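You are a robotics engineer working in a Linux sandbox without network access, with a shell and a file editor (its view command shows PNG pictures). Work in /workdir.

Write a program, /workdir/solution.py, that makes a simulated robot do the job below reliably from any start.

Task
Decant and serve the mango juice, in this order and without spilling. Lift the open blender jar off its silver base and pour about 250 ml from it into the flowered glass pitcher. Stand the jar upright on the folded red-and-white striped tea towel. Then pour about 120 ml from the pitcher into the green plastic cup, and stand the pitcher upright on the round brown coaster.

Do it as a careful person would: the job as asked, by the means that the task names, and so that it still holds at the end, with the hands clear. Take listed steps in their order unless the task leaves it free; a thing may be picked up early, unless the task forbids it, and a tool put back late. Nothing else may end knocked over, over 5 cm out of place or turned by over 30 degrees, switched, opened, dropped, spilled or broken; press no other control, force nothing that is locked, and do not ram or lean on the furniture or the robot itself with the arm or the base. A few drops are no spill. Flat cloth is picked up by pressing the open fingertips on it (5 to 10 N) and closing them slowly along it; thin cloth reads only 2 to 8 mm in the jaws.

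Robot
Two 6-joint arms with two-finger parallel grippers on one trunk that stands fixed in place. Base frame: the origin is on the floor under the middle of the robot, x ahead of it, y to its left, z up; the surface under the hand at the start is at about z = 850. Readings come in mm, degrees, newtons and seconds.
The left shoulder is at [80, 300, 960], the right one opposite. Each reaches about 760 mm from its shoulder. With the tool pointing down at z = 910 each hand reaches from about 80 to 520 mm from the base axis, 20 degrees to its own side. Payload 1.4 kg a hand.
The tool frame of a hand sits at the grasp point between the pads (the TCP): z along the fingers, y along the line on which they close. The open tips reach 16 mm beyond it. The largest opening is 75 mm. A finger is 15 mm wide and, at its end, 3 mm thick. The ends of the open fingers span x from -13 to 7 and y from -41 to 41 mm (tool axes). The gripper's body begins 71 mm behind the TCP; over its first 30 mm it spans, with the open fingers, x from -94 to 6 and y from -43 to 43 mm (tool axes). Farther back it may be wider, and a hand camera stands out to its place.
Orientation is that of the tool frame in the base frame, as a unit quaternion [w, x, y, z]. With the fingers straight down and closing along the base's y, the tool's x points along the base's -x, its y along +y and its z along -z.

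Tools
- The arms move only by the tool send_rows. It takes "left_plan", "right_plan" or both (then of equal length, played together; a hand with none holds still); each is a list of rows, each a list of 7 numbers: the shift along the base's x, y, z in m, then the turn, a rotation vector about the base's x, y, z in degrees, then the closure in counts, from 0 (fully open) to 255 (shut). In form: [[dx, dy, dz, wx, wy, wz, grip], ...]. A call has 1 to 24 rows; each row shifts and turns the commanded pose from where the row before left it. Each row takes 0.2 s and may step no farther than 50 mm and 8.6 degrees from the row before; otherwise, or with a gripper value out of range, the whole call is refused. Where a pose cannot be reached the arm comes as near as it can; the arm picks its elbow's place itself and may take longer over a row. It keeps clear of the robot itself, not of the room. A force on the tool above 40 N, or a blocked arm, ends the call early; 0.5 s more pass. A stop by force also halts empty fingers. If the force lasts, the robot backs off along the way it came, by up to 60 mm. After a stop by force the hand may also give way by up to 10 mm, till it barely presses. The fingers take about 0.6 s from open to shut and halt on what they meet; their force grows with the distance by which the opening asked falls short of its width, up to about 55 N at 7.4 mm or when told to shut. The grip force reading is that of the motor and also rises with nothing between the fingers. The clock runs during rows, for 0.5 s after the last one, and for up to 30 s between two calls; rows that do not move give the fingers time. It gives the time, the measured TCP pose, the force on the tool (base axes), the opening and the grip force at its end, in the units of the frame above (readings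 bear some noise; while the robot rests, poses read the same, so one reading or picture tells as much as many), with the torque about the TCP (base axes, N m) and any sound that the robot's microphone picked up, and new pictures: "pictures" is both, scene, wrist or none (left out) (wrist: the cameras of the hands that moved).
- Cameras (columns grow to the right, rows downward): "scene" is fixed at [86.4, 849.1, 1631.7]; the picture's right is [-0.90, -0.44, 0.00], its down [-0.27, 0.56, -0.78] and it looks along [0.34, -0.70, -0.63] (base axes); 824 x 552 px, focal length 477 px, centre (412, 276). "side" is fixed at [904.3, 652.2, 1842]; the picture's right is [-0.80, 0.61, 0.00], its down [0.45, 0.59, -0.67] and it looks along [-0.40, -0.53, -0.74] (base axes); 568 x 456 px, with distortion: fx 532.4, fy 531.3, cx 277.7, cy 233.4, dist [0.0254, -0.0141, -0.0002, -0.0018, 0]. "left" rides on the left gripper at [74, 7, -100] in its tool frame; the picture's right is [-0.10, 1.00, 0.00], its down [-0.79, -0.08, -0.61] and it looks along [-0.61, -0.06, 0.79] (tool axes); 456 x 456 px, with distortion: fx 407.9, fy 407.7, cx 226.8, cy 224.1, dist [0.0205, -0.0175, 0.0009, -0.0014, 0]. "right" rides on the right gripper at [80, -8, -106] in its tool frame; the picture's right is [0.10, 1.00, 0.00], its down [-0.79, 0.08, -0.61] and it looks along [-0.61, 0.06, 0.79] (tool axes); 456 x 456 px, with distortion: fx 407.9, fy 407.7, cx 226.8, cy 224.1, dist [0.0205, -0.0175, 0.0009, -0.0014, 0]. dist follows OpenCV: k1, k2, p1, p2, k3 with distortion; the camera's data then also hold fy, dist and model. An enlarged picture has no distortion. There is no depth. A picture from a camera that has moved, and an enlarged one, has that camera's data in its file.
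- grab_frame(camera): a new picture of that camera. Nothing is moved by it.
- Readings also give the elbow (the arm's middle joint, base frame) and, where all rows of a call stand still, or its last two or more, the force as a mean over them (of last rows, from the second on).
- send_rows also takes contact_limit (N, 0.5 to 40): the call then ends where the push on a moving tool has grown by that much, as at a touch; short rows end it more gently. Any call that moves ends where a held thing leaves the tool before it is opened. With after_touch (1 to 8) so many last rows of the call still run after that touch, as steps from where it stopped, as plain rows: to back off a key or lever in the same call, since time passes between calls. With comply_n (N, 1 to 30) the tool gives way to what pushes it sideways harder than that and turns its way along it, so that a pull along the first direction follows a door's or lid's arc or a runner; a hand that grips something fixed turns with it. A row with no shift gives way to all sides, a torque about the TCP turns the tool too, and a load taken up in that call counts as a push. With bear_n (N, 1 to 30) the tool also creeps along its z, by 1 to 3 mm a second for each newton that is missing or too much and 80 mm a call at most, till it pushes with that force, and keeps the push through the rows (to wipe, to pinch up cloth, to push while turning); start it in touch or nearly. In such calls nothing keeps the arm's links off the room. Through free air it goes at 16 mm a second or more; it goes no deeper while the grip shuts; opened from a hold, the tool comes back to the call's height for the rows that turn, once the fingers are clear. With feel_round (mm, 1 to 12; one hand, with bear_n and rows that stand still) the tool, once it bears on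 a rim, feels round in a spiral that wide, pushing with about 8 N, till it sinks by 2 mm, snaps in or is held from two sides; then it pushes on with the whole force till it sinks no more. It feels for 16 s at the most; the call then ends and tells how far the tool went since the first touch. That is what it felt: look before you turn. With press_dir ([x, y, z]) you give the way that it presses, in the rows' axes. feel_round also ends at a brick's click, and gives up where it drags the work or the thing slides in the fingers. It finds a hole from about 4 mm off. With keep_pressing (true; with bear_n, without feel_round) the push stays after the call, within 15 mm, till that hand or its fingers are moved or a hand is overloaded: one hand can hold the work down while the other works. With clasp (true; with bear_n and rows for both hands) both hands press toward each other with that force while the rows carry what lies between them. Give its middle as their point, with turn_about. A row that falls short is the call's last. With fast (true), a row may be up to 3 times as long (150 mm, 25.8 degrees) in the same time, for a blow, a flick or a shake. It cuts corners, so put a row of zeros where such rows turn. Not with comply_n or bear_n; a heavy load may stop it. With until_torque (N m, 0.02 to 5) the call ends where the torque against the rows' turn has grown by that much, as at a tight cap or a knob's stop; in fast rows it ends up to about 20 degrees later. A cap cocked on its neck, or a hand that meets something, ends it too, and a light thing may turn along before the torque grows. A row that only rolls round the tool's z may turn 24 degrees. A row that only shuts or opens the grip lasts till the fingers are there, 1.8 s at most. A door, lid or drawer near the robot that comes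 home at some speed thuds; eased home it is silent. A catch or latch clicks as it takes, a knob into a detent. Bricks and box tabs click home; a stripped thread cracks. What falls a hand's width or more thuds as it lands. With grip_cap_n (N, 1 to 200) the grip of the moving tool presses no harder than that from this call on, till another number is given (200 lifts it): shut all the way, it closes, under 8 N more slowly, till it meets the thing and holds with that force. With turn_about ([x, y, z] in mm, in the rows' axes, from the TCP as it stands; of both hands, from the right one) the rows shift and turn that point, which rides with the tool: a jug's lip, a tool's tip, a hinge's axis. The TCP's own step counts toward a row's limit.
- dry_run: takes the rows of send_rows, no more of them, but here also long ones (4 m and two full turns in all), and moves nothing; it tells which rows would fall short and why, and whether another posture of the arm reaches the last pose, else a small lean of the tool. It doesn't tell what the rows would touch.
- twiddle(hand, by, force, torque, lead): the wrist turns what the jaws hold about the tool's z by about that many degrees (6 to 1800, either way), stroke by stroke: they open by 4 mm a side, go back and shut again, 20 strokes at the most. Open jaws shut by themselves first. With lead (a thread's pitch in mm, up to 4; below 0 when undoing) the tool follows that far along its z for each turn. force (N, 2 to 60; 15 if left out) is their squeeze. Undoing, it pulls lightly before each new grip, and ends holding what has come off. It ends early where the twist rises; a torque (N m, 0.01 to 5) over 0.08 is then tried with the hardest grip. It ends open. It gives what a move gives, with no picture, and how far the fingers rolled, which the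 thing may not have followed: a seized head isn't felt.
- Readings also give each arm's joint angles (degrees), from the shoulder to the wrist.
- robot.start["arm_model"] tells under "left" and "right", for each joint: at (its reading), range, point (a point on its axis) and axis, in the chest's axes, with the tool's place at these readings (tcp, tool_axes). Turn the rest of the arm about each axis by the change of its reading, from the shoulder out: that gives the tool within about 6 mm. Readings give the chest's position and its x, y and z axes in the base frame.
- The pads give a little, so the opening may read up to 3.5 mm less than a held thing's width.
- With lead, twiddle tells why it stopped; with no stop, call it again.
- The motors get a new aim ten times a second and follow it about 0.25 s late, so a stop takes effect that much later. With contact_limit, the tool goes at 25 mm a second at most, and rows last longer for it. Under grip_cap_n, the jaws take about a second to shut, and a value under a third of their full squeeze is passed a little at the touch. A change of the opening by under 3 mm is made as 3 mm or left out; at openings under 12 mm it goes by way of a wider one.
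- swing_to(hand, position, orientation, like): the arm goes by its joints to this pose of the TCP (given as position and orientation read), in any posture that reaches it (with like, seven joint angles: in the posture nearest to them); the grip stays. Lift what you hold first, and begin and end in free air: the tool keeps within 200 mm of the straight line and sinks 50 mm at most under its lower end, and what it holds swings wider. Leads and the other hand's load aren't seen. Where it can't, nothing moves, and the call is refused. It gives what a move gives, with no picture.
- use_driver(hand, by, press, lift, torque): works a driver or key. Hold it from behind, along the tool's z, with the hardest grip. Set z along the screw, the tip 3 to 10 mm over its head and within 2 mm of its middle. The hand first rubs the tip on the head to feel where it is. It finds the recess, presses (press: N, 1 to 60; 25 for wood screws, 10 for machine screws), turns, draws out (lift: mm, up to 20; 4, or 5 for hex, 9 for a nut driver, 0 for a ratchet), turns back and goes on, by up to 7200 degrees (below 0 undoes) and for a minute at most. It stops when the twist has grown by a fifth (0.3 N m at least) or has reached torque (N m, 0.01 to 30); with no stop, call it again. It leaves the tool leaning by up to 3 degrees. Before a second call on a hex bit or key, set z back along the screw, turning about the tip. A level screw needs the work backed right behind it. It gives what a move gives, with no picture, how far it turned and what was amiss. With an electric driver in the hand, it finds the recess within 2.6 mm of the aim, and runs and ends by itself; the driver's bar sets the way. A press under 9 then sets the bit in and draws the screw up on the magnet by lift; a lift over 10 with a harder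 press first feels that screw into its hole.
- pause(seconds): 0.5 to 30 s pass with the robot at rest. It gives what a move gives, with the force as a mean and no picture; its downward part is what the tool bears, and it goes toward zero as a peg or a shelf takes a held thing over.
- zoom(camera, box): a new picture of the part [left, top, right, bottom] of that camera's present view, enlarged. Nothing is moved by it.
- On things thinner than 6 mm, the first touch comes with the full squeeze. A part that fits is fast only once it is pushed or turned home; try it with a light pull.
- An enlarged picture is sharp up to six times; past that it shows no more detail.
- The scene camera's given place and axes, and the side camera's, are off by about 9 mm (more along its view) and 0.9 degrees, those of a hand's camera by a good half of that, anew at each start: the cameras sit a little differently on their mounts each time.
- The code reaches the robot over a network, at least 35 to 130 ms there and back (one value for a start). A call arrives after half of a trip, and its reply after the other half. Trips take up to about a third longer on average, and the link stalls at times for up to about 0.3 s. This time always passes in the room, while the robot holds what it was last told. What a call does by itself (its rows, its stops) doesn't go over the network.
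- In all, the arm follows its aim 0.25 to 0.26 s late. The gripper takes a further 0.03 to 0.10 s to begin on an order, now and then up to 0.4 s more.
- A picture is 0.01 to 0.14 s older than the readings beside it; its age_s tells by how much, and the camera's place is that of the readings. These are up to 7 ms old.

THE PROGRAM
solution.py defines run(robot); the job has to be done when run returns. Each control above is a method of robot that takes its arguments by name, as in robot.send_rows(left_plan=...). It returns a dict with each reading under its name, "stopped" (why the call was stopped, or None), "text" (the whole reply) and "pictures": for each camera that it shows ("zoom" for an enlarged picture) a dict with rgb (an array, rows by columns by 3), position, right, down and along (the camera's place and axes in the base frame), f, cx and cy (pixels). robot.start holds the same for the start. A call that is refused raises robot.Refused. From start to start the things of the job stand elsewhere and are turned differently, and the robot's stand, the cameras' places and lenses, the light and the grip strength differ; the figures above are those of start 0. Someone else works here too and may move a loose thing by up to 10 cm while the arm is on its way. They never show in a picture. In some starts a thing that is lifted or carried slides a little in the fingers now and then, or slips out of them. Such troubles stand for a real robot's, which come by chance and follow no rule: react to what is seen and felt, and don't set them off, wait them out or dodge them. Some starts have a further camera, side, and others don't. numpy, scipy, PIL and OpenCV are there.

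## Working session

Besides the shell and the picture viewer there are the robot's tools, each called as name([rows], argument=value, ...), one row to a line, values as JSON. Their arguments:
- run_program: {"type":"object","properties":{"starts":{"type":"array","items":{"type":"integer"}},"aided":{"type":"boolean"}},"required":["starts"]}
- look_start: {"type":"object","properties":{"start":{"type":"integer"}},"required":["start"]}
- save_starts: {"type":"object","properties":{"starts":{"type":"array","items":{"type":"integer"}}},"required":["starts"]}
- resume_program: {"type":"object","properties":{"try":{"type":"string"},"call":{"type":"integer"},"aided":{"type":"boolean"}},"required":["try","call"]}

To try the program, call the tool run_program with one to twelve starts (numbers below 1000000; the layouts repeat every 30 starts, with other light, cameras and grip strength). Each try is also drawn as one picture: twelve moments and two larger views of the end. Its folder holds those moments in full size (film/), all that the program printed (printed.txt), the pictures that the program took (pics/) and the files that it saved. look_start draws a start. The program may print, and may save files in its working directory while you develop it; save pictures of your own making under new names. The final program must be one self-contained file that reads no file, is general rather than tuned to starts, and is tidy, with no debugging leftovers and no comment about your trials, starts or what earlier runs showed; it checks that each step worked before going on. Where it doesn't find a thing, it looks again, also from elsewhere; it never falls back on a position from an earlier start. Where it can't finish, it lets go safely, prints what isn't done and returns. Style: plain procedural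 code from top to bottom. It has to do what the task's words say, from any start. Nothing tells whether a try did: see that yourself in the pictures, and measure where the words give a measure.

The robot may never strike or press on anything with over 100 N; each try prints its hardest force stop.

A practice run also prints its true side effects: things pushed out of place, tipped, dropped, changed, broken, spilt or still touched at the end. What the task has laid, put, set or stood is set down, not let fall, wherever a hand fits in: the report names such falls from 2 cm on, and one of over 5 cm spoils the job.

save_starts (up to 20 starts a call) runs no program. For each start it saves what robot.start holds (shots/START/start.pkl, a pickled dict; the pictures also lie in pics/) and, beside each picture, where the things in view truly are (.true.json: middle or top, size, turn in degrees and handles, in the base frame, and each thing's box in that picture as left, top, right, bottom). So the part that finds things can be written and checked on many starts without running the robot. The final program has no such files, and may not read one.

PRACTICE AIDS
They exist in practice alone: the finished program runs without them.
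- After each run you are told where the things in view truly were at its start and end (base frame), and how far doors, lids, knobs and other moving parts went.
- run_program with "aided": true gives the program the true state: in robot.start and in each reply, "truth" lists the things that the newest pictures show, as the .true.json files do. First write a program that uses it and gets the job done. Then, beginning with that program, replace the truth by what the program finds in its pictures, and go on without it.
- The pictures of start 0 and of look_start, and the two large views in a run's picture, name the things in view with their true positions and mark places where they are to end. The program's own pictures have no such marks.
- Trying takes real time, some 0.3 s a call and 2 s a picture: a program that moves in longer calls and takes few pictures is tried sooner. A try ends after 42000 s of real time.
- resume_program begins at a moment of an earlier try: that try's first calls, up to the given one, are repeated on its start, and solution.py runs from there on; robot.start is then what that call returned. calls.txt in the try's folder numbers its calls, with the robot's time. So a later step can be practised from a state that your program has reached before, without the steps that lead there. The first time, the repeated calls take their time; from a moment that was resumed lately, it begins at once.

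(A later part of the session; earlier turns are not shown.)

```bash
cd /workdir && cat src/g_tell.py src/h_task.py
```

```text
# ---------------------------------------------------------------- measuring the juice

# For each vessel: the colour channel that red is held against, and a clear step of that tint.
TINT = {"jar": (2, 0.2), "pitcher": (2, 0.04), "cup": (1, 0.2)}
# Circles (radius, z): the cup is seen into through its mouth, the pitcher under its refracting neck.
WINDOW = {"cup": (34, 100), "pitcher": (48, 139)}
LEVEL_ERROR = {"jar": 1.2, "pitcher": 0.8, "cup": 1.2}
CLEAR = 0.3


def level_in(view, name):
    """The height of the juice's edge on a vessel's far wall, how clear it is, and the lowest height in view."""
    T = seen_from(view["camera"] + " camera", name)[0]
    eye, up = place(inv(T)), unit(located(name)[2, :3])
    levels = np.arange(INSIDE[name][0][1], 0.8 * HEIGHT[name], 0.25)[:, None]
    a = np.arctan2(-eye[1], -eye[0]) + np.radians(np.linspace(-55, 55, 45))
    out, z = np.stack([np.cos(a), np.sin(a), 0 * a], -1), levels + 0 * a
    for _ in range(2):
        z = levels - inner_radius(name, np.maximum(z, levels[0])) * (out @ up) / up[2]
    wall = out * inner_radius(name, np.maximum(z, levels[0]))[..., None] + z[..., None] * UP
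    pixels = (project(view, carry(T, wall)) - 0.5).astype(np.float32)
    rgb = cv2.GaussianBlur(view["rgb"].astype(np.float32), (0, 0), 1) / S["lens"][view["camera"]]["white"]
    other, step = TINT[name]
    tint = (rgb[..., 0] - rgb[..., other]) / (rgb[..., 0] + rgb[..., other] + 0.05)
    tint[covered_in(view, name, size(eye))] = np.nan
    tint = cv2.remap(tint.astype(np.float32), pixels, None, cv2.INTER_LINEAR, borderValue=np.nan)
    if name in WINDOW:
        r, top = WINDOW[name]
        crossing = wall + (eye - wall) * (top - wall[..., 2:]) / np.maximum(eye[2] - wall[..., 2:], 1)
        tint[((size(crossing[..., :2]) > r) == (name == "cup")) & (eye[2] > top)] = np.nan
    drop = cv2.filter2D(tint, -1, np.r_[np.ones(8), 0, -np.ones(8)][:, None] / 8)
    count = np.isfinite(drop).sum(1)
    clear = np.nansum(np.tanh(drop / step), 1) / np.maximum(count, 16)
    clear[count < 8] = 0
    k = np.argmax(clear)
    near = slice(max(k - 8, 0), k + 9)
    weight = np.maximum(clear[near] - 0.6 * clear[k], 1e-9)
    return np.average(levels[near, 0], weights=weight), clear[k], levels[np.argmax(count >= 12), 0]


def juice_in(name, views):
    """The juice in a vessel by these pictures: its volume and variance, or None; and the least volume in view."""
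    found, least = [], np.inf
    for view in through(views):
        ray = unit(place(located(view["camera"] + " camera") - located(name)))
        level, clear, lowest = level_in(view, name)
        if clear > CLEAR and level > lowest + 1:
            error = (LEVEL_ERROR[name] / np.sqrt(1 - ray[2] ** 2)) / min(2 * clear, 1)
            found.append((volume_under(name, level), volume_under(name, level + error) - volume_under(name, level)))
        elif lowest > INSIDE[name][0][1]:
            least = min(least, volume_under(name, lowest + 3))
    return found, least


# ---------------------------------------------------------------- looking round

def rest_pose(hand):
    return shift(290, 430 * HANDS[hand], 1230) @ pointing(15 * HANDS[hand], 35)


def rest(hand):
    if size(place(located(hand) - rest_pose(hand))) > 40:
        travel(hand, rest_pose(hand))


def raise_arms():
    """Lift both hands straight up out of the things, then draw them back."""
    for hand in HANDS:
        check_fingers(hand)
        x, y, z = place(located(hand))
        pitches, path = np.arange(90, 15, -5), []
        for height in np.linspace(z + 40, COUNTER + 290, 6):
            tools = shift(x, y, height) @ pointing(0, pitches)
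            wanted = np.interp(height, [COUNTER + 130, COUNTER + 290], [90, 45])
            fit = np.minimum(joint_room(hand, joints_for(hand, tools)), 4) - np.abs(pitches - wanted) / 50
            path.append(tools[np.argmax(fit)])
        slide(hand, np.array(path + [rest_pose(hand)]), pace=1.4)
        check_fingers(hand)


def move_to_look(hand, points, elevation, distance, balls, avoid=None):
    """Bring an empty hand's camera to where it sees the points; tells whether it could."""
    avoid = together(other_arm(hand), avoid) if avoid else other_arm(hand)
    for tool in viewpoints(hand, points, elevation, distance, balls, avoid):
        try:
            path = route(hand, joints_for(hand, tool))
        except GiveUp:
            continue
        S[hand]["opening"] = 75.0
        go(hand, path)
        return True
    return False


def free_hands(name):
    """The empty hands, the one nearest to a thing first."""
    hands = [hand for hand in HANDS if not S[hand]["holds"]]
    return sorted(hands, key=lambda hand: -HANDS[hand] * place(located(name))[1])


def close_look(hand, name, elevation):
    """Pictures of a standing thing from a hand that is brought near it, and from the fixed cameras."""
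    move_to_look(hand, outline_of(name), elevation, 350, blockers(hand, name))
    return pictures(fixed_cameras() + [hand], name)


def inspect(name, first=None):
    """Make sure where a standing thing is, from one place after another."""
    hands = sorted(free_hands(name), key=lambda hand: hand != first)
    for elevation in (20 if name == "jar" else 35, 55):
        for hand in hands:
            if recognised(name, close_look(hand, name, elevation)):
                return hand
            rest(hand)
    raise GiveUp(f"cannot see the {name}")


def sweep(bands, elevation):
    """Pictures of the counter's front and of its back from each hand, for these distances to its side."""
    views = []
    for hand, side in HANDS.items():
        for xs, zs, rise in (([360, 520, 680], [30], elevation), ([720, 820], [160, 340], elevation - 35)):
            for y in bands:
                points = np.stack(grid(xs, side * y + np.array([-150, 0, 150]), COUNTER + np.array(zs)), -1)
                if move_to_look(hand, points, rise, 490, blockers(hand)):
                    views.append(snap(hand))
            bands = bands[::-1]
        rest(hand)
    return views


def survey():
    """Find the things of the job and the tumblers that stand among them."""
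    tiles = [np.stack(grid([340, 820], [y - 190, y + 190], [COUNTER, COUNTER + 230]), -1) for y in (-560, -190, 190, 540)]
    views = [view for camera in fixed_cameras() for tile in tiles if (view := snap(camera, tile, 10))]
    for bands, elevation in (([400, 120], 50), ([600, 260, -40], 65), ([500, 180], 38)):
        views += sweep(bands, elevation)
        for name in ("jar", "cup", "pitcher", "towel", "coaster"):
            found = [] if name in S["found"] else candidates(name, views, WORKTOP, COUNTER + JAR_SEAT * (name == "jar"))
            if found and found[0][0] > 1.4 * SURE:
                pin(name, found[0][1], views)
        if len(S["found"]) == 5:
            break
    else:
        raise GiveUp("cannot find all the things; found: " + ", ".join(S["found"]))
    S["found"].append("blender")
    believe("blender", shift(z=-JAR_SEAT) @ located("jar"), standing_spread(5, 1))
    for name in ("jar", "pitcher"):
        close = []
        for elevation, hand in [(elevation, hand) for elevation in (25, 50) for hand in free_hands(name)]:
            close += close_look(hand, name, elevation)
            rest(hand)
            if find_handle(name, close):
                break
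        else:
            raise GiveUp(f"cannot see the handle of the {name}")
        views += close
        if name == "jar":
            weigh_jar(close)
    believe("blender", shift(z=-JAR_SEAT) @ located("jar"), standing_spread(5, 1))
    hand = free_hands("cup")[0]
    move_to_look(hand, outline_of("cup") + [110, 0, 0], 45, 420, blockers(hand))
    views.append(snap(hand))
    rest(hand)
    for k, (score, point) in enumerate(candidates("glass", views, WORKTOP, COUNTER)):
        if score > 7 and gap(point[None] + 60 * UP, 0.0, standing()) > 25:
            pin(f"glass {k}", point, views)
    S["clutter"] = SURVEYED


def weigh_jar(views):
    """Tell from the pictures how much juice the jar holds."""
    found = juice_in("jar", views)[0]
    if found:
        volumes, errors = np.array(found).T
        S["juice"]["jar"] = np.clip(np.average(volumes, weights=errors ** -2), JAR_POUR, 900)


def moved(name, before, mm=20.0):
    off = between(before, located(name))
    return size(off[:3]) > mm or (name in HANDLE and size(off[3:]) > 0.6 * mm)


def approach(hand, T, name):
    """Travel to the pose T by a standing thing; False if that turns out on the way to have moved."""
    before = located(name)
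    path = route(hand, joints_for(hand, T))
    far = np.flatnonzero(size(place(tool_at(hand, path) - T)) > 130)
    if len(far) > 4:
        go(hand, path[:far[-1] + 1])
        look(fixed_cameras() + list(HANDS), name)
        if moved(name, before):
            return False
        path = path[far[-1] + 1:]
    go(hand, path)
    return True


# ---------------------------------------------------------------- taking and leaving a vessel

JAW_GAP = 42.0      # the opening for going round a handle or a rim


def reach_grasp(hand, name, grasp):
    """Guide the open jaws round a grasp by the hand's camera; False if the vessel is not there."""
    planned, way = located(name), way_in(grasp)
    S[hand]["opening"] = 75.0
    if not approach(hand, planned @ way[0], name):
        return False
    for step, stop in enumerate((0, 0, 2, 4)):
        if stop == 2:
            set_jaws(hand, JAW_GAP)
        slide(hand, located(name) @ way[max(stop - 1, 0):stop + 1], pace=0.45)
        settle(hand)
        seen = look([hand] + fixed_cameras() * (step == 0), name)
        if (stop == 0 and not seen) or moved(name, planned, 35):
            slide(hand, planned @ way[stop::-1], pace=0.5)
            return False
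    slide(hand, located(name) @ grasp, pace=0.3)
    settle(hand)
    return True


def draw_off(hand, grasp):
    """Open the jaws and take them back from a grasp."""
    relax(hand)
    S[hand].update(holds=None, load=NO_LOAD)
    set_jaws(hand, JAW_GAP)
    slide(hand, located(hand) @ inv(grasp) @ way_out(grasp), pace=0.45)


def check_hold(hand, *cameras):
    """See how the vessel sits in the hand."""
    name = S[hand]["holds"]
    if not look([hand, *cameras], name) and not look(fixed_cameras() + [OTHER[hand]], name):
        doubt(name, grip_spread(name, 3, 3))


def grip_and_lift(hand, name, grasp, height):
    """Shut the jaws, take over the vessel's weight bit by bit and raise it; False if they hold nothing."""
    arm = S[hand]
    set_jaws(hand, 0.0)
    if not 1.5 < arm["width"] < 24:
        draw_off(hand, grasp)
        return False
    relax(hand)
    arm.update(holds=name, gripped=arm["width"], grasp=grasp, taken=located(name))
    hang(name, hand)
    doubt(name, grip_spread(name, 3, 2))
    look([hand], name)
    for share in (0.35, 0.6, 0.8, 1):
        slide(hand, shift(z=1.5) @ aimed(hand), load=share * load_of(name, holding(hand)[1]), rows=4)
    slide(hand, shift(z=min(height, 22) - 3) @ aimed(hand), pace=0.2)
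    doubt(name, grip_spread(name, 3, 2))
    check_hold(hand, *fixed_cameras())
    if height > 22:
        slide(hand, shift(z=height - 22) @ aimed(hand), pace=0.45)
    return True


def put(hand, pose, **how):
    """Move the held vessel through the given poses."""
    slide(hand, pose @ holding(hand)[1], **how)


def let_go(hand, spot, grasp):
    """Lower the held vessel till the spot bears it, open the jaws and draw the hand off."""
    name, load = S[hand]["holds"], S[hand]["load"]
    slide(hand, shift(z=-6) @ upright(spot, yaw_of(located(hand) @ inv(grasp))) @ grasp, pace=0.15)
    for share in (0.65, 0.3, 0):
        follow(hand, S[hand]["aim"], load=share * load, rows=4)
    T = located(name)
    believe(name, upright([*place(T)[:2], spot[2]], yaw_of(T)), standing_spread(10, 8) + spread([0, 0, 2], 0))
    draw_off(hand, grasp)


def regain(name):
    """After a slip, take the hand away and find the vessel; it must have stayed upright."""
    hand = S["parent"][name]
    T, taken = located(name), S[hand]["taken"]
    z = taken[2, 3] if size(place(T - taken)[:2]) < 60 else COUNTER + 5
    believe(name, upright([*place(T)[:2], z], yaw_of(T)), spread([12, 12, 4], [2, 2, 8]))
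    draw_off(hand, S[hand]["grasp"])
    inspect(name, hand)


def shift_pitcher(options, keep_clear):
    """Take the pitcher by its rim, and turn and shift it just over the counter."""
    hand, grasp, goal = choose_shift(options, keep_clear)
    rest(OTHER[hand])
    if reach_grasp(hand, "pitcher", grasp):
        start = located("pitcher")
        if grip_and_lift(hand, "pitcher", grasp, 14):
            put(hand, shift(z=16) @ blend(start, goal, 6), pace=0.5)
            check_hold(hand)
            let_go(hand, place(goal), holding(hand)[1])
    inspect("pitcher", hand)


def ready_pitcher(into):
    """See to it that the pitcher's handle can be reached and that it leaves room for the jar."""
    options, keep_clear = serving_options("pitcher", into, "coaster"), None
    if on_blender():
        hand, grasp, _ = choose_grasp("jar", serving_options("jar", "pitcher", "towel"), ["pitcher"])
        keep_clear = swept(hand, located("jar") @ way_in(grasp))
    for wanted in (5.5, 4, 3, TIGHT) if keep_clear else (TIGHT, TIGHT, 0):
        beside = gap(*keep_clear, {"pitcher": located("pitcher")}) / 2.5 if keep_clear else ROOMY
        if min(choose_grasp("pitcher", options)[2], beside) >= wanted:
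            return
        shift_pitcher(options, keep_clear)


def look_round():
    """Check by the fixed cameras where the loose things stand."""
    for name in ("pitcher", "cup", "coaster", "towel"):
        if not S["parent"][name] and size(place(located(name) - located("jar"))[:2]) > 50:
            look(fixed_cameras(), name)


def pick_up(name, into, onto):
    """Lift a vessel by its handle and bring it clear of where it stood."""
    for _ in range(5):
        look_round()
        ready_pitcher(into if name == "pitcher" else "cup")
        hand, grasp, free = choose_grasp(name, serving_options(name, into, onto))
        if free < -3:
            raise GiveUp(f"the handle of the {name} is out of reach")
        rest(OTHER[hand])
        before = located(name)
        if inspect(name, hand) != hand or moved(name, before):
            rest(OTHER[hand])
            hand, grasp, _ = choose_grasp(name, serving_options(name, into, onto))
        if reach_grasp(hand, name, grasp) and grip_and_lift(hand, name, grasp, lift_of(name)):
            if name == "jar" and on_blender():
                inward = 60 * unit((ARM_ROOT * [1, HANDS[hand], 1] - place(located(hand))) * [1, 1, 0])
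                put(hand, shift(*np.array([inward * 0.2 + 8 * UP, inward + 28 * UP]).T) @ located(name), pace=0.3)
            check_hold(hand)
            return
    raise GiveUp(f"could not grip the {name}")


def standing_grasp(hand, spot):
    """The yaw for standing a vessel down, and how far it must lean for the arm to have room."""
    name, held = holding(hand)
    around = standing("towel", "coaster")
    for share in (0, 0.25, 0.5, 0.75, 1):
        free = stand_room(hand, name, eased(held, S[hand]["grasp"], share), spot, around)
        if free.max() > 3:
            break
    return best_yaw(free, yaw_of(located(name))), share


def stand(name, onto):
    """Stand the held vessel upright on the middle of a flat thing; tells whether it is there."""
    hand = S["parent"][name]
    watcher, before = OTHER[hand], located(onto)
    rest(watcher)
    yaw, share = standing_grasp(hand, top_of(onto))
    held = eased(holding(hand)[1], S[hand]["grasp"], share)
    column = shift(z=np.array([0, 70, CARRY_HEIGHT - top_of(onto)[2]])) @ upright(top_of(onto), yaw)
    if not approach(hand, column[-1] @ held, onto):
        return False
    points = np.concatenate([carry(shift(z=30) @ column[0], skin(name)), outline_of(onto)])
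    move_to_look(watcher, points, 25, 400, blockers(watcher, name), swept(hand, column @ held, name, held))
    cameras = [hand, watcher] + fixed_cameras()
    if not look(cameras, onto, name):
        inspect(onto)
        rest(watcher)
    for height in (50, 16):
        if moved(onto, before):
            break
        held = eased(holding(hand)[1], S[hand]["grasp"], share)
        slide(hand, shift(z=height) @ upright(top_of(onto), yaw) @ held, pace=0.5)
        settle(hand, 2.5)
        look(cameras, name, onto)
    if moved(onto, before):
        slide(hand, column[-1] @ held, pace=0.5)
        return False
    let_go(hand, top_of(onto), eased(holding(hand)[1], S[hand]["grasp"], share))
    if not look(cameras, name, onto):
        inspect(name)
    rest(watcher)
    rest(hand)
    return size(place(located(name) - located(onto))[:2]) < OFF_CENTRE[onto]


OFF_CENTRE = {"towel": 35.0, "coaster": 22.0}


def put_aside(hand):
    """Stand the held vessel on a free place of the counter."""
    name, held = holding(hand)
    spots = np.stack(grid([400, 460], HANDS[hand] * np.arange(-100, 500, 60), [COUNTER]), -1)
    free = [min(stand_room(hand, name, held, spot, standing()).max(), gap(spot[None], 60.0, standing()) / 2.5)
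            for spot in spots]
    spot = spots[np.argmax(free)]
    yaw, share = standing_grasp(hand, spot)
    held = eased(held, S[hand]["grasp"], share)
    travel(hand, upright([*spot[:2], CARRY_HEIGHT], yaw) @ held)
    slide(hand, upright(spot + 20 * UP, yaw) @ held, pace=0.5)
    let_go(hand, spot, held)


# ---------------------------------------------------------------- pouring
#
# The juice is poured in a few short tilts.  After each, the vessel keeps what its shape holds at
# that tilt and some more, which is learnt from the level that the juice has reached.

HELD_BACK = {"jar": (50.0, 35.0), "pitcher": (45.0, 20.0)}      # that extra, and its doubt
ENOUGH = 0.95


def tilt_to(hand, into, yaw, tilt, pace):
    """Tilt the held vessel along its path over the mouth of another."""
    name, held = holding(hand)
    tilts = np.linspace(S["tilt"], tilt, 2 + int(abs(tilt - S["tilt"]) / 10))[1:]
    S["tilt"] = tilt
    slide(hand, pour_tools(name, top_of(into), yaw, tilts, held, S[hand]["grasp"]), pace=pace,
          load=load_of(name, held, tilt))


def watch_pour(hand, into, yaw, tilts):
    """Place the free hand's camera to see the lip, the mouth under it and the juice."""
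    name, held = holding(hand)
    poses = pouring(name, top_of(into), yaw, tilts)
    lip = carry(poses[-1], skin(name)[skin(name)[:, 2] > 150])
    juice = carry(located(into), ring(30, 100, 60) if into == "cup" else ring(60, 22, 60))
    balls = together(blockers(*HANDS, name, into), screen_of(name, poses[0]),
                     arm_balls(hand, joints_for(hand, poses[0] @ held)))
    tools = pour_tools(name, top_of(into), yaw, np.arange(0, tilts[-1] + 15, 12), held, S[hand]["grasp"])
    elevation, distance = (62, 340) if into == "cup" else (22, 420)
    move_to_look(OTHER[hand], np.concatenate([lip, outline_of(into), juice]), elevation, distance, balls,
                 swept(hand, tools, name, held))


def take_level(into, views, poured):
    """Correct what is thought to have been poured by the level in the pictures."""
    found, least = juice_in(into, views)
    if not found and poured > least:
        found = [(0.8 * least, 0.25 * least)]
    for volume, error in sorted(found, key=lambda reading: abs(reading[0] - poured)):
        if abs(volume - poured) < 4 * np.sqrt(S["doubt"] + error ** 2):
            gain = S["doubt"] / (S["doubt"] + error ** 2)
            S["held back"] -= gain * (volume - poured)
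            poured, S["doubt"] = poured + gain * (volume - poured), (1 - gain) * S["doubt"]
    return poured


def pour_once(hand, name, into, yaw, amount):
    """One tilt that should pour the amount, and back to where nothing runs."""
    juice = S["juice"]
    tilt = min(tilt_keeping(name, juice[name] - amount - S["held back"]), POUR_PATH[name][-1, 0])
    back = tilt_keeping(name, juice[name] - amount) - 22
    tilt_to(hand, into, yaw, tilt - 9, 0.6)
    tilt_to(hand, into, yaw, tilt, 0.2)
    wait(1.2)
    flown = max(juice[name] - kept_at(name, tilt_of(located(name))) - S["held back"], 0)
    juice[name], juice[into] = juice[name] - flown, juice[into] + flown
    tilt_to(hand, into, yaw, back, 0.6)
    wait(1.5)
    S["doubt"] += (0.04 * juice[into] + 3) ** 2


def pour(name, into, amount):
    """Tilt the held vessel over another until that has got the amount; False if that has moved."""
    hand, juice = S["parent"][name], S["juice"]
    held, planned, before = holding(hand)[1], S[hand]["grasp"], located(into)
    cameras = [hand, OTHER[hand]] + fixed_cameras()
    rest(OTHER[hand])
    free = pour_room(hand, name, held, planned, top_of(into), standing("towel", "coaster"))
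    yaw = best_yaw(free, yaw_of(located(name)))
    if not approach(hand, pour_tools(name, top_of(into), yaw, 0.0, held, planned), into):
        return False
    onset = tilt_keeping(name, juice[name])
    watch_pour(hand, into, yaw, np.array([onset - 18, onset + 12]))
    if not look(cameras, into, name):
        inspect(into)
        watch_pour(hand, into, yaw, np.array([onset - 18, onset + 12]))
    S["tilt"] = 0.0
    try:
        for tilt in (0.55 * onset, onset - 18):
            if moved(into, before, 30):
                return False
            tilt_to(hand, into, yaw, tilt, 0.6)
            settle(hand, 3)
            look(cameras, into, name)
        for _ in range(7):
            if juice[into] > ENOUGH * amount or moved(into, before, 30):
                break
            pour_once(hand, name, into, yaw, min(amount - juice[into], 0.62 * amount))
            look(cameras, into, name)
            views = [view for view in pictures(cameras[1:], into, margin=20) if take_fit(fit_to(view, into, into))]
            poured = take_level(into, views, juice[into])
            juice[name], juice[into] = juice[name] + juice[into] - poured, poured
        else:
            raise GiveUp(f"the {name} gives no more juice")
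        return juice[into] > ENOUGH * amount
    finally:
        if S["tilt"] and S[hand]["squeeze"] > 10:
            tilt_to(hand, into, yaw, 0.0, 0.7)
            check_hold(hand, OTHER[hand])


# ---------------------------------------------------------------- the job

STEPS = ["pour from the jar into the pitcher", "stand the jar on the towel",
         "pour from the pitcher into the cup", "stand the pitcher on the coaster"]


def serve(name, into, onto, amount):
    """Pour from a vessel and stand it down; a step that something gets in the way of is begun anew."""
    S["held back"], S["doubt"] = HELD_BACK[name][0], HELD_BACK[name][1] ** 2
    poured, stops = False, 0
    for _ in range(14):
        try:
            if not S["parent"][name]:
                pick_up(name, None if poured else into, onto)
            elif not poured:
                poured = pour(name, into, amount)
                S["done"] += int(poured)
            elif stand(name, onto):
                S["done"] += 1
                return
        except Slipped:
            regain(next(S[hand]["holds"] for hand in HANDS if S[hand]["holds"]))
        except Stopped:
            stops += 1
            if stops > 2:
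                raise
    raise GiveUp(f"too many troubles with the {name}")


def wind_up():
    """Stand down whatever is still held, and take the hands away."""
    for hand in sorted(HANDS, key=lambda hand: bool(S[hand]["holds"])):
        try:
            if S[hand]["holds"]:
                put_aside(hand)
            rest(hand)
        except (GiveUp, S["robot"].Refused) as why:
            print(f"The {hand} arm stays where it is: {why}.")


def run(robot):
    begin(robot)
    try:
        raise_arms()
        survey()
        serve("jar", "pitcher", "towel", JAR_POUR)
        serve("pitcher", "cup", "coaster", CUP_POUR)
    except (GiveUp, robot.Refused) as why:
        print(f"Stopped: {why}. Not done: {'; '.join(STEPS[S['done']:])}.")
        wind_up()
```

```bash
cd /workdir && cat dev/dbg.py dev/fake.py dev/t_swing.py dev/resume.py dev/base.py mk2.sh dev/ed.py dev/inhand.py; ls runs
```

```text
# ======== development wrapper
import pickle, copy, time, io, traceback, builtins
from scipy.optimize import least_squares
NAMES={'jar':'blender jar','pitcher':'flowered glass pitcher','cup':'plastic cup','coaster':'coaster','towel':'folded tea towel'}
OBJ={'jar':([24,0,116],[104.8,0,150]),'pitcher':([16.5,0,108],[90.5,0,140])}
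D={'truth':{},'fresh':{},'log':[],'out':io.StringIO(),'calls':0,'pics':0,'t':0,'depth':0}
def dprint(*a): builtins.print(f"[{D['calls']} t{D['t']:.0f}]"+' '*D['depth'],*a,file=D['out'])
def pose_of_truth(name,t):
    if name not in OBJ: return upright([*t['centre'][:2],850],t['yaw'])
    c,hd=[np.array(x,float) for x in OBJ[name]]; d=np.array(t['handles'][0])-t['centre']
    if t['tilt']==0:
        T=upright([0,0,0],t['yaw']); T[:3,3]=t['centre']-T[:3,:3]@c; T[2,3]=t['foot_top_z'][0]; return T
    best=None
    for ti in (t['tilt'],-t['tilt']):
      for dy in((0,) if abs(ti)<60 else (0,90,180,270)):
        R0=turn('z',t['yaw']+dy)@turn('y',-ti)
        def f(v):
            R=nudge(R0,np.r_[0,0,0,v])[:3,:3]
            return np.r_[R@(hd-c)-d,(np.degrees(np.arccos(R[2,2]))-t['tilt'])*1.5,100*(R[:2,0]-np.hypot(*R[:2,0])*turn('z',t['yaw'])[:2,0])]
        s=least_squares(f,np.zeros(3)+.5)
        if best is None or s.cost<best[0]: best=(s.cost,nudge(R0,np.r_[0,0,0,s.x]))
    T=best[1]; T[:3,3]=t['centre']-T[:3,:3]@c
    return T
def snapshot(): return copy.deepcopy({k:v for k,v in S.items() if k not in('robot','lens','random')})
class Spy:
    def __init__(s,robot): s.r=robot; s.start=robot.start; s.Refused=robot.Refused
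    def __getattr__(s,m):
        def call(**kw):
            t1=time.time(); r=getattr(s.r,m)(**kw); t1=time.time()-t1; D['calls']+=1; D['t']=r.get('time_s',D['t'])
            e={'call':D['calls'],'real':t1,'m':m,'t':D['t'],'stack':[f.name for f in traceback.extract_stack()[:-1] if f.name in globals()],'reply':{k:v for k,v in r.items() if k not in('text','pictures','arm_model')}}
            if m=='zoom':
                D['pics']+=1; p=dict(r['pictures']['zoom']); p['png']=cv2.imencode('.png',p.pop('rgb'))[1]; e.update(view=p,camera=kw['camera'],S=snapshot())
            else:
                e['arms']={h:{k:S[h][k] for k in('aim','command','load','trim','holds')} for h in HANDS}; e['kw']=kw
                e['held']={h:S['pose'][S[h]['holds']] for h in HANDS if S[h]['holds']}; e['off']={h:S['pose'][h] for h in HANDS}
                if r.get('stopped'): dprint('STOP',r['text'][:300])
                elif 'ound' in r.get('text',''): dprint('SOUND',[l for l in r['text'].splitlines() if 'ound' in l])
            D['log'].append(e); return r
        return call
def fmt(r):
    if isinstance(r,(float,np.floating)): return f'{r:.1f}'
    if isinstance(r,(str,int,bool,np.bool_)): return str(r)
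    return ''
def traced(f):
    def g(*a,**k):
        dprint('>',f.__name__,*filter(None,map(fmt,a))); D['depth']+=1
        try: r=f(*a,**k)
        except Exception as x: dprint('<!',f.__name__,repr(x)[:200]); raise
        finally: D['depth']-=1
        if isinstance(r,(bool,np.bool_)) and not r: dprint('<',f.__name__,r)
        return r
    return g
for _n in 'reach_grasp grip_and_lift let_go shift_pitcher inspect pick_up pour stand survey approach regain put_aside find_again pour_once watch_pour'.split(): globals()[_n]=traced(globals()[_n])
def wrap(f):
    old=globals()[f.__name__[2:]]; globals()[f.__name__[2:]]=lambda *a,**k: f(old,*a,**k)
@wrap
def w_take_fit(f,fit):
    r=f(fit); D.setdefault('sc',[]).append(f"{fit['score']:.0f}"); return r
@wrap
def w_recognised(f,name,views):
    a=located(name); D['sc']=[]; r=f(name,views); d=between(a,located(name)); h=S['parent'][name]
    dprint('  see',name,'held' if h else '',' '.join(v['camera'][:2]+s for v,s in zip(views,D['sc'])),'' if r else 'UNSEEN',f"d{size(d[:3]):.0f}/{size(d[3:]):.1f}",'BIG' if size(d[:3])>12 or size(d[3:])>5 and name in HANDLE else '',f"tilt {tilt_of(located(name)):.1f} w{S[h]['width']}" if h else ''); return r
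@wrap
def w_candidates(f,name,*a):
    r=f(name,*a); dprint('  cand',name,[(round(s),*p[:2].round().astype(int).tolist()) for s,p in r[:6]]); return r
@wrap
def w_find_handle(f,name,*a):
    r=f(name,*a); dprint('  handle',name,r,round(yaw_of(located(name))),place(located(name)).round()); return r
@wrap
def w_level_in(f,v,name):
    r=f(v,name); ray=unit(place(located(v['camera']+' camera')-located(name))); dprint('  level',name,v['camera'],f"L{r[0]:.1f} c{r[1]:.2f} lo{r[2]:.0f} el{np.degrees(np.arcsin(ray[2])):.0f} V{volume_under(name,r[0]):.0f}"); return r
@wrap
def w_take_level(f,into,views,p):
    r=f(into,views,p); dprint(f"  POURED {into} model {p:.0f} -> {r:.0f} back {S['held back']:.0f} sd {S['doubt']**.5:.0f} src {S['juice']}"); return r
@wrap
def w_move_to_look(f,*a):
    r=f(*a)
    if not r: dprint('  NO VIEWPOINT',a[0])
    return r
@wrap
def w_run(f,robot):
    t0=time.process_time(); t1=time.time()
    try: f(Spy(robot))
    except Exception: dprint(traceback.format_exc()); raise
    finally:
        dprint('cpu',round(time.process_time()-t0),'real',round(time.time()-t1),'pics',D['pics'],{k:round(v) for k,v in S['juice'].items()})
        if not D.get('replay'):
            pickle.dump({'log':D['log'],'start':{k:v for k,v in robot.start.items()},'lens':{c:{k:v for k,v in l.items() if k!='rgb'} for c,l in S['lens'].items()}},open('log.pkl','wb')); open('out.txt','w').write(D['out'].getvalue())
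"kinematic stand-in for the robot, to shake out the planning"
import sys,pickle,json,glob,os; sys.path.insert(0,'/workdir/dev')
for f in sorted(glob.glob('/workdir/src/[a-h]_*.py')): exec(compile(open(f).read(),f,'exec'))
from truth import things
class Fake:
    class Refused(Exception): pass
    def __init__(s,k):
        s.start=pickle.load(open(f'/workdir/shots/{k}/start.pkl','rb')); s.T=things(k); s.t=0; D['T']=s.T
    def reply(s):
        r={'stopped':None,'time_s':s.t}
        for h in HANDS:
            T=tool_at(h,S[h]['aim']); q=Rotation.from_matrix(T[:3,:3]).as_quat()
            r.update({h+'_position':place(T),h+'_orientation':[q[3],*q[:3]],h+'_gripper_width':max(S[h]['opening'],12),h+'_grip_force':50,h+'_joint angles':np.insert(S[h]['aim'],2,0)})
        return r
    def send_rows(s,**k):
        (h,rows),=k.items(); s.t+=.2*len(rows)+.5
        return s.reply()
    def pause(s,seconds): s.t+=seconds; return s.reply()
    def zoom(s,camera,box): return dict(pictures={'zoom':dict(rgb=np.zeros((4,4,3),np.uint8))})
def check_fingers(h): pass
def recognised(n,v): return True
def fit_to(*a): return dict(score=0,points=0)
def juice_in(n,v): return [],np.inf
def true(n): return pose_of_truth(n,D['T'][NAMES[n]])
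def candidates(n,v,a,z):
    if n=='glass': return [(20,np.r_[place(true('jar'))[:2]+d,850]) for d in [(-155,-330),(-165,-450),(-150,-570),(-140,-700)]]
    return [(50,place(true(n)))]
def find_handle(n,v): S['pose'][n]=true(n); return True
exec(open('/workdir/dev/dbg.py').read()); D['replay']=True
@wrap
def w_send(f,h,P,L):
    n,g=holding(h); st=[x.name for x in traceback.extract_stack() if x.name in globals() and x.name[:2]!='w_']
    A=standing('towel','coaster','blender' if n=='jar' else '')
    if 'blender' not in S['found']: A={m:true(m) for m in('jar','pitcher','cup')}
    fr=room(h,np.array(P),A,n,g,NO_LOAD,other_arm(h)).min()
    if fr<0 and not {'reach_grasp','grip_and_lift','let_go'}&set(st): D['v']+=f"\n   tight {h} {fr:.1f} {joint_room(h,P).min():.1f} {st[-6:-1]}"
    if np.abs(np.diff(np.vstack([S[h]['aim'],P]),axis=0)).max()>15: D['v']+=f"\n   jump {h} {st[-6:-1]}"
    f(h,P,L)
@wrap
def w_move_to_look(f,h,P,e,d,b,avoid=None):
    r=f(h,P,e,d,b,avoid); C=located(h+' camera'); ray=P.mean(0)-place(C)
    if avoid or not r: D['v']+=f" | {h[0]} {r and ''}v{in_sight(h,C,P,b).mean():.2f} el{np.degrees(np.arcsin(-unit(ray)[2])):.0f} d{size(ray):.0f}"
    return r
@wrap
def w_route(f,h,g):
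    try: return f(h,g)
    except GiveUp:
        n,gr=holding(h); Q=np.stack([S[h]['aim'],g]); D['v']+=f"\n  route fail {h} {room(h,Q,standing(),n,gr,NO_LOAD,other_arm(h)).round(1)} {headroom(h,Q).round(1)} {place(located(h)).round()} {place(tool_at(h,g)).round()} {[x.name for x in traceback.extract_stack() if x.name in globals() and x.name[:2]!='w_'][-4:]}"; raise
def job(k):
    D.update(v='',log=[],out=io.StringIO(),calls=0,pics=0); run(Fake(k)); o=D['out'].getvalue().splitlines()
    print(k,D['v'],[l.split(']')[1].strip() for l in o if '<' in l] or '','shift',sum('> shift' in l for l in o),o[-1].split('{')[0],flush=True)
if __name__=='__main__':
    from multiprocessing import Pool
    with Pool(2) as p: p.map(job,list(map(int,sys.argv[1:])),1)
exec(open('/workdir/dev/base.py').read())
import copy,time
NAMES={'jar':'blender jar','pitcher':'flowered glass pitcher'}
def load(run,calls):
    L=logof(run); E=[e for e in L['log'] if e['call'] in calls and e['m']=='zoom']
    S.clear(); S.update(copy.deepcopy(E[0]['S']),lens=L['lens'],random=np.random.default_rng(1))
    views=[dict(e['view'],rgb=cv2.imdecode(e['view']['png'],1),camera=e['camera'],read=S['read'],widths={h:S[h]['width'] for h in HANDS}) for e in E]
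    for v in views: v['size']=np.array(v['rgb'].shape[1::-1])
    tr=[e['reply']['truth'] for e in L['log'] if e['call']<calls[0] and e['m']!='zoom' and 'truth' in e['reply']]
    return views,tr[-1] if tr else []
if __name__=='__main__':
  for run,calls in (('013_start0',[294]),('013_start0',[294,295]),('013_start0',[294,295,296]),('013_start0',[311,312,313]),('013_start0',[327,328,329]),('013_start0',[327,328,329,330]),('013_start10',[260]),('013_start10',[260,261]),('013_start10',[260,261,262]),('013_start10',[266]),('013_start10',[266,267]),('013_start10',[266,267,268]),('013_start12',[106]),('013_start12',[106,107])):
    views,tr=load(run,calls); h=[h for h in HANDS if S[h]['holds']][0]; name=S[h]['holds']
    t=time.time(); r=recognised(name,views); t=time.time()-t
    d=between(inv(S[h]['grasp']),S['pose'][name])[3:]
    print(run,calls,r,'rot',d,'rod',(carry(S['pose'][name],place(S[h]['grasp'])[None]))[0],'tilt',tilt_of(located(name)).round(),'centre',carry(located(name),[[16.5,0,108]] if name=='pitcher' else [[24,0,116]])[0].round(),[(x['tilt'],x['centre']) for x in tr if x['name']==NAMES[name]],[round(fit_to(v,name,name)['score']) for v in views],f'{t:.1f}s')
# resume.py RUN CALL EXPFILE : solution.py = src + dbg + restored state + experiment
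import sys,glob,pickle,base64,zlib
run,call,exp=sys.argv[1],int(sys.argv[2]),sys.argv[3]
L=pickle.load(open(glob.glob(f'/workdir/runs/{run}')[0]+'/log.pkl','rb'))
e=[e for e in L['log'] if e['call']==call][0]; assert e['m']=='zoom',e['m']
import numpy as np
def plain(x):
    if isinstance(x,np.ndarray): return ('__nd__',x.tolist())
    if isinstance(x,np.generic): return x.item()
    if isinstance(x,dict): return {k:plain(v) for k,v in x.items()}
    if isinstance(x,(list,tuple)): return type(x)(plain(v) for v in x)
    return x
blob=base64.b64encode(zlib.compress(pickle.dumps(plain((e['S'],L['lens']))))).decode()
src=''.join(open(f).read() for f in sorted(glob.glob('/workdir/src/[a-h]_*.py')))
state=f'''
import base64,zlib,pickle
np.set_printoptions(precision=1,suppress=True,linewidth=200)
def unplain(x):
    if isinstance(x,tuple) and len(x)==2 and isinstance(x[0],str) and x[0]=='__nd__': return np.array(x[1])
    if isinstance(x,dict): return {{k:unplain(v) for k,v in x.items()}}
    if isinstance(x,(list,tuple)): return type(x)(unplain(v) for v in x)
    return x
def run(robot):
    st,lens=unplain(pickle.loads(zlib.decompress(base64.b64decode("{blob}"))))
    S.clear(); S.update(st,lens=lens,robot=robot,random=np.random.default_rng(1)); D['calls']={call}
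    experiment()
'''
open('/workdir/solution.py','w').write(src+state+open('/workdir/'+exp).read()+open('/workdir/dev/dbg.py').read())
import glob,pickle,sys,numpy as np
np.set_printoptions(precision=1,suppress=True,linewidth=200)
exec(''.join(open(f).read() for f in sorted(glob.glob('/workdir/src/[a-h]_*.py'))))
def logof(d): return pickle.load(open(glob.glob(f'/workdir/runs/{d}')[0]+'/log.pkl','rb'))
#!/bin/bash
# mk2.sh [extra dev files]: development build with logging
cd /workdir; cat src/[a-h]_*.py "$@" dev/dbg.py > solution.py
def sub(path,*pairs):
    path='/workdir/'+path; s=open(path).read()
    for a,b in pairs:
        assert a in s,(path,a[:60]); s=s.replace(a,b)
    open(path,'w').write(s)
def cut(path,a,b,new):
    path='/workdir/'+path; s=open(path).read(); i=s.index(a); j=s.index(b,i) if b else len(s); open(path,'w').write(s[:i]+new+s[j:])
exec(open('/workdir/dev/base.py').read())
from scipy.optimize import least_squares
src=open('/workdir/dev/dbg.py').read(); exec(src[src.index('NAMES='):src.index("D={")]); exec(src[src.index('def pose_of_truth'):src.index('def snapshot')])
def inhand(run,a,b):
    L=logof(run)['log']; last=None
    for e in L:
        if e['m']=='zoom': last=e['S']; continue
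        if not a<=e['call']<=b: continue
        for h in e['held']:
            name=e['arms'][h]['holds']; t=[t for t in e['reply'].get('truth',[]) if t['name']==NAMES[name]]
            if not t or 'grasp' not in last[h]: continue
            tool=tool_at(h,np.delete(e['reply'][h+'_joint angles'],2)+e['off'][h]); g=last[h]['grasp']
            M=inv(tool)@pose_of_truth(name,t[0]); 
            def eul(M): return Rotation.from_matrix((M@g)[:3,:3]).as_euler('YZX',degrees=True)
            print(run,e['call'],name,e['stack'][-5],'w',e['reply'][h+'_gripper_width'],'g',e['reply'][h+'_grip_force'],'true YZX',eul(M),'rod',carry(M,place(g)[None])[0],'believed',eul(e['held'][h]),carry(e['held'][h],place(g)[None])[0],'tilt',t[0]['tilt'])
if __name__=='__main__': inhand(sys.argv[1],int(sys.argv[2]),int(sys.argv[3]))
003_start1
003_start14
003_start2
004_start3
005_start3
006_start3
007_start3
008_start3
009_start3
010_start0
010_start17
010_start5
010_start7
011_start0
011_start3
012_start1
012_start10
012_start13
012_start16
012_start18
012_start2
012_start22
012_start23
012_start27
012_start29
012_start5
012_start8
013_start0
013_start10
013_start12
013_start27
013_start3
013_start5
014_start27
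015_start27
016_start27
017_start27
018_start27
019_start27
020_start27
021_start27
022_start27
023_start10
024_start10
```

```bash
cd /workdir && cat runs/013_start5/out.txt | cut -c1-170 | head -190; ls runs/013_start5; cat dev/pulses.py
```

```text
[6 t9] > survey
[32 t43]    cand jar [(45, 789, 152), (19, 740, 99)]
[32 t43]    cand cup [(124, 441, -216)]
[32 t43]    cand pitcher [(89, 489, -64)]
[32 t43]    cand towel [(12, 472, 441)]
[32 t43]    cand coaster [(79, 519, 163)]
[59 t107]    cand towel [(15, 465, 445)]
[64 t118]    handle jar True 124 [ 795.  151. 1000.]
[64 t118]    level jar scene L73.7 c0.56 lo23 el65 V416
[64 t118]    level jar side L71.7 c0.64 lo14 el51 V399
[64 t118]    level jar left L77.5 c0.50 lo14 el40 V447
[69 t124]    handle pitcher True 3 [489. -63. 850.]
[72 t132]    cand glass [(78, 648, -178), (76, 638, -298), (61, 656, -418), (61, 669, -547), (23, 440, -205), (9, 769, 114)]
[72 t132] > pick_up jar pitcher towel
[74 t132]    see pitcher  sc35 si25  d0/0.1  
[76 t132]    see cup  sc24 si28  d0/0.0  
[78 t132]    see coaster  sc21 si21  d0/0.0  
[80 t132]  > find_again towel
[80 t132]     cand towel [(15, 456, 458)]
[80 t132]    see towel  sc11 si-0  d10/1.0  
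[80 t132]  > inspect jar left
[84 t152]     see jar  sc32 si15 le23  d0/0.3  
[84 t152]  > reach_grasp left jar
[84 t152]   > approach left jar
[92 t161]     see jar  le16 sc30 si23  d0/0.2  
[97 t166]     see jar  le18  d0/0.0  
[102 t171]     see jar  le17  d0/0.0  
[105 t174]     see jar  le15  d0/0.1  
[109 t178]  > grip_and_lift left jar 22.0
[111 t180]     see jar held le12  d2/1.2  tilt 1.0 w11.5
[119 t188]     see jar held le11 sc25 si24  d17/4.5 BIG tilt 2.0 w11.5
[121 t193]    see jar held le11  d11/2.9  tilt 3.1 w11.5
[121 t193] > pour jar pitcher 250.0
[121 t193]  > approach left pitcher
[124 t197]     see pitcher  sc35 si14  d0/0.0  
[125 t200]  > watch_pour left pitcher 112.5
[130 t204]    see pitcher  le0 ri14 sc23 si-0  d0/0.1  
[130 t204]    see jar held le14 ri17 sc38 si28  d9/0.5  tilt 2.1 w11.5
[135 t210]    see pitcher  le0 ri11 sc21 si2  d0/0.1  
[135 t210]    see jar held le6 ri19 sc29 si43  d15/0.9 BIG tilt 40.3 w11.5
[140 t213]    see pitcher  le0 ri15 sc21 si1  d0/0.0  
[140 t213]    see jar held le11 ri19 sc17 si44  d2/0.7  tilt 53.7 w11.5
[140 t213]  > pour_once left jar pitcher 112.5 155.0
[149 t227]    see pitcher  le0 ri14 sc18 si-4  d0/0.0  
[149 t227]    see jar held le10 ri21 sc17 si25  d8/2.0  tilt 53.1 w11.5
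[152 t227]    level pitcher right L11.2 c0.63 lo5 el37 V69
[152 t227]    level pitcher scene L164.3 c0.05 lo152 el64 V1462
[152 t227]    POURED pitcher model 131 -> 76 back 105 sd 12 src {'jar': np.float64(295.0247609417132), 'pitcher': np.float64(130.51132331530056), 'cup': 0.0}
[152 t227]  > pour_once left jar pitcher 112.5 155.0
[161 t242]    see pitcher  le0 ri13 sc22 si2  d0/0.0  
[161 t242]    see jar held le11 ri19 sc24 si40  d6/1.0  tilt 56.5 w11.5
[164 t242]    level pitcher right L20.2 c0.49 lo5 el37 V183
[164 t242]    level pitcher scene L164.3 c0.11 lo152 el64 V1462
[164 t242]    POURED pitcher model 203 -> 191 back 117 sd 10 src {'jar': np.float64(222.50456583012516), 'pitcher': np.float64(203.03151842688862), 'cup': 0.0}
[164 t242]  > pour_once left jar pitcher 112.5 59.0
[173 t256]    see pitcher  le0 ri15 sc25 si1  d0/0.0  
[173 t256]    see jar held le11 ri22 sc23 si40  d1/0.3  tilt 56.2 w11.5
[176 t256]    level pitcher right L22.6 c0.47 lo5 el37 V214
[176 t256]    level pitcher scene L164.5 c0.06 lo152 el64 V1463
[176 t256]    POURED pitcher model 228 -> 220 back 125 sd 10 src {'jar': np.float64(197.71837228472737), 'pitcher': np.float64(227.81771197228642), 'cup': 0.0}
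[176 t256]  > pour_once left jar pitcher 112.5 30.1
[185 t271]    see pitcher  le0 ri17 sc20 si2  d0/0.0  
[185 t271]    see jar held le10 ri20 sc20 si41  d1/0.5  tilt 55.8 w11.2
[188 t271]    level pitcher right L23.5 c0.49 lo5 el37 V225
[188 t271]    level pitcher scene L164.7 c0.05 lo152 el64 V1464
[188 t271]    POURED pitcher model 228 -> 226 back 126 sd 10 src {'jar': np.float64(197.52107142695098), 'pitcher': np.float64(228.0150128300628), 'cup': 0.0}
[188 t271]  > pour_once left jar pitcher 112.5 23.6
[197 t286]    see pitcher  le0 ri13 sc21 si2  d0/0.0  
[197 t286]    see jar held le11 ri24 sc19 si39  d2/0.3  tilt 56.3 w11.2
[200 t286]    level pitcher right L23.6 c0.51 lo5 el37 V226
[200 t286]    level pitcher scene L165.5 c0.06 lo152 el64 V1468
[200 t286]    POURED pitcher model 226 -> 226 back 126 sd 10 src {'jar': np.float64(199.09194928063872), 'pitcher': np.float64(226.44413497637507), 'cup': 0.0}
[200 t286]  > pour_once left jar pitcher 112.5 23.6
[209 t300]    see pitcher  le0 ri15 sc22 si2  d0/0.0  
[209 t300]    see jar held le11 ri19 sc19 si37  d2/0.5  tilt 56.2 w11.2
[212 t300]    level pitcher right L24.5 c0.51 lo5 el37 V238
[212 t300]    level pitcher scene L164.8 c0.06 lo152 el64 V1464
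[212 t300]    POURED pitcher model 230 -> 235 back 121 sd 10 src {'jar': np.float64(195.88298251568204), 'pitcher': np.float64(229.65310174133174), 'cup': 0.0}
[212 t300]  > pour_once left jar pitcher 112.5 15.4
[221 t315]    see pitcher  le0 ri13 sc21 si1  d0/0.0  
[221 t315]    see jar held le10 ri24 sc20 si37  d1/0.3  tilt 56.2 w11.2
[224 t315]    level pitcher right L25.4 c0.55 lo5 el37 V249
[224 t315]    level pitcher scene L165.0 c0.06 lo152 el64 V1465
[224 t315]    POURED pitcher model 235 -> 243 back 112 sd 10 src {'jar': np.float64(190.89486137075815), 'pitcher': np.float64(234.64122288625563), 'cup': 0.0}
[227 t322]    see jar held le12 ri13  d4/0.8  tilt 1.8 w11.5
[227 t322]  <! pour GiveUp('the jar gives no more juice')
[228 t326] > put_aside left
[228 t326]  <! put_aside GiveUp('the place is out of reach or too crowded')
[228 t326] cpu 56 real 5317 pics 126 {'jar': 182, 'pitcher': 243, 'cup': 0}
calls.txt
film
film.png
log.pkl
out.txt
pics
printed.txt
solution.py
exec(open('/workdir/dev/base.py').read())
import re
NAMES={'jar':'blender jar','pitcher':'flowered glass pitcher'}
for run in sys.argv[1:]:
    L=logof(run)['log']; out=open(glob.glob(f'/workdir/runs/{run}')[0]+'/out.txt').read()
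    print(run,re.findall(r'\[\d\d t\d+\] +level jar (\w+) L([\d.]+) c([\d.]+)',out))
    prev=None
    for k,e in enumerate(L):
        if e['m']=='pause' and 'pour_once' in e['stack'] and L[k+1]['m']=='send_rows':
            h=[h for h in HANDS if e['arms'][h]['holds']][0]; name=e['arms'][h]['holds']
            def tl(e): return tilt_of(tool_at(h,e['arms'][h]['aim'])@e['held'][h]),tilt_of(tool_at(h,np.delete(e['reply'][h+'_joint angles'],2)+e['off'][h])@e['held'][h]),[t['tilt'] for t in e['reply'].get('truth',[]) if t['name']==NAMES[name]]
            lv=re.findall(r'\[(\d+) t\d+\] +level (\w+) (\w+) L([\d.]+) c([\d.]+)',out); c=min(int(l[0]) for l in lv if int(l[0])>e['call'])
            a,b,d=tl(L[k-2]),tl(L[k-1]),tl(e)
            print(f"  {e['call']} {name} pre {a[0]:.1f}->{a[1]:.1f} {a[2]} top {b[0]:.1f}->{b[1]:.1f} {b[2]} after {d[1]:.1f} {d[2]} t {L[k-1]['t']-L[k-2]['t']:.1f} real {[round(L[k+j]['real']) for j in (-2,-1,0,1,2)]}",[(l[2][:2],float(l[3])) for l in lv if int(l[0])==c and float(l[4])>.3])
```

```bash
cd /workdir && export OMP_NUM_THREADS=1; python3 dev/pulses.py 013_start0 013_start10 013_start12 013_start3 013_start5 2>&1 | cut -c1-220
```

```text
013_start0 [('scene', '69.6', '0.53'), ('side', '71.2', '0.65'), ('left', '71.3', '0.60')]
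  164 jar pre 69.7->70.1 [69] top 78.7->78.7 [78] after 78.7 [78] t 3.1 real [72, 272, 190, 268, 9] [('ri', 14.8), ('si', 14.6)]
  176 jar pre 74.4->74.8 [74] top 83.4->83.0 [83] after 83.0 [83] t 3.2 real [136, 390, 242, 258, 7] [('ri', 23.0), ('si', 22.3)]
  188 jar pre 86.0->85.4 [85] top 95.0->93.7 [93] after 93.8 [93] t 3.2 real [82, 386, 172, 161, 20] [('ri', 29.8), ('si', 27.5)]
  333 pitcher pre 79.2->79.2 [78] top 88.2->87.8 [86] after 87.8 [86] t 3.2 real [95, 203, 114, 132, 6] []
  345 pitcher pre 82.5->82.6 [81] top 91.5->90.9 [88] after 90.8 [88] t 3.2 real [56, 164, 86, 98, 6] []
  357 pitcher pre 84.1->84.0 [82] top 93.1->92.4 [90] after 92.4 [90] t 3.1 real [47, 118, 71, 102, 6] []
  369 pitcher pre 84.1->84.8 [85] top 93.1->93.0 [93] after 92.9 [93] t 3.2 real [53, 121, 71, 103, 7] [('le', 33.9)]
  381 pitcher pre 86.8->87.8 [87] top 95.8->96.4 [95] after 96.3 [95] t 3.2 real [36, 86, 57, 74, 5] [('le', 46.5), ('si', 45.1)]
  393 pitcher pre 88.5->89.0 [88] top 97.5->97.3 [96] after 97.3 [96] t 3.2 real [35, 87, 53, 69, 9] [('le', 54.6), ('si', 52.7)]
013_start10 [('scene', '71.8', '0.51'), ('side', '71.8', '0.66'), ('left', '72.5', '0.56')]
  121 jar pre 69.3->69.3 [69] top 78.3->77.6 [77] after 77.5 [77] t 3.2 real [45, 209, 217, 253, 4] [('ri', 14.0), ('sc', 14.7), ('si', 13.9)]
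  133 jar pre 73.1->72.8 [73] top 82.1->82.0 [82] after 82.1 [82] t 3.2 real [93, 354, 278, 298, 15] [('ri', 22.2), ('sc', 23.2), ('si', 22.1)]
  145 jar pre 74.5->74.3 [74] top 83.5->83.7 [84] after 83.7 [84] t 3.2 real [54, 182, 172, 234, 8] [('ri', 25.8), ('sc', 26.3), ('si', 25.2)]
013_start12 [('scene', '72.2', '0.68'), ('side', '71.7', '0.81'), ('left', '41.0', '0.33'), ('scene', '72.0', '0.61'), ('side', '71.7', '0.78'), ('left', '71.4', '0.53'), ('scene', '72.1', '0.63'), ('side', '71.7', '0.77
013_start3 [('scene', '72.9', '0.61'), ('side', '72.6', '0.74'), ('left', '71.8', '0.60')]
  107 jar pre 69.2->68.7 [68] top 78.2->77.0 [77] after 76.9 [77] t 3.2 real [45, 205, 216, 265, 9] [('ri', 13.3), ('sc', 14.6), ('si', 14.2)]
  119 jar pre 72.5->72.3 [72] top 81.5->80.9 [81] after 81.0 [81] t 3.3 real [106, 382, 260, 298, 6] [('ri', 20.4), ('sc', 21.5), ('si', 20.5)]
  131 jar pre 73.9->73.6 [73] top 82.9->81.9 [82] after 82.0 [82] t 3.3 real [61, 190, 134, 270, 6] [('ri', 23.3), ('sc', 24.3), ('si', 23.2)]
  143 jar pre 74.0->73.5 [73] top 83.0->82.6 [82] after 82.5 [82] t 3.2 real [30, 167, 150, 272, 5] [('ri', 25.0), ('sc', 25.5), ('si', 24.2)]
  280 pitcher pre 81.4->81.4 [82] top 90.4->90.6 [91] after 90.5 [91] t 3.3 real [72, 213, 141, 179, 6] []
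  292 pitcher pre 86.0->85.9 [87] top 95.0->94.3 [95] after 94.2 [95] t 3.3 real [95, 193, 101, 101, 4] [('ri', 52.3), ('sc', 51.6), ('si', 51.3)]
013_start5 [('scene', '73.7', '0.56'), ('side', '71.7', '0.64'), ('left', '77.5', '0.50')]
  143 jar pre 68.6->68.0 [67] top 77.6->76.9 [75] after 76.9 [75] t 3.2 real [47, 208, 206, 216, 5] [('ri', 11.2)]
  155 jar pre 72.8->73.0 [73] top 81.8->80.8 [81] after 80.8 [81] t 3.2 real [100, 420, 254, 312, 5] [('ri', 20.2)]
  167 jar pre 74.0->73.6 [73] top 83.0->82.0 [82] after 82.1 [82] t 3.3 real [71, 196, 205, 229, 14] [('ri', 22.6)]
  179 jar pre 74.4->74.3 [74] top 83.4->82.5 [82] after 82.4 [82] t 3.1 real [58, 151, 202, 263, 6] [('ri', 23.5)]
  191 jar pre 74.5->74.0 [74] top 83.5->82.4 [82] after 82.4 [82] t 3.2 real [39, 180, 154, 261, 15] [('ri', 23.6)]
  203 jar pre 74.5->73.7 [73] top 83.5->82.5 [82] after 82.5 [82] t 3.2 real [33, 166, 161, 246, 5] [('ri', 24.5)]
  215 jar pre 74.3->73.6 [73] top 83.3->82.2 [82] after 82.2 [82] t 3.2 real [43, 108, 55, 101, 4] [('ri', 25.4)]
```

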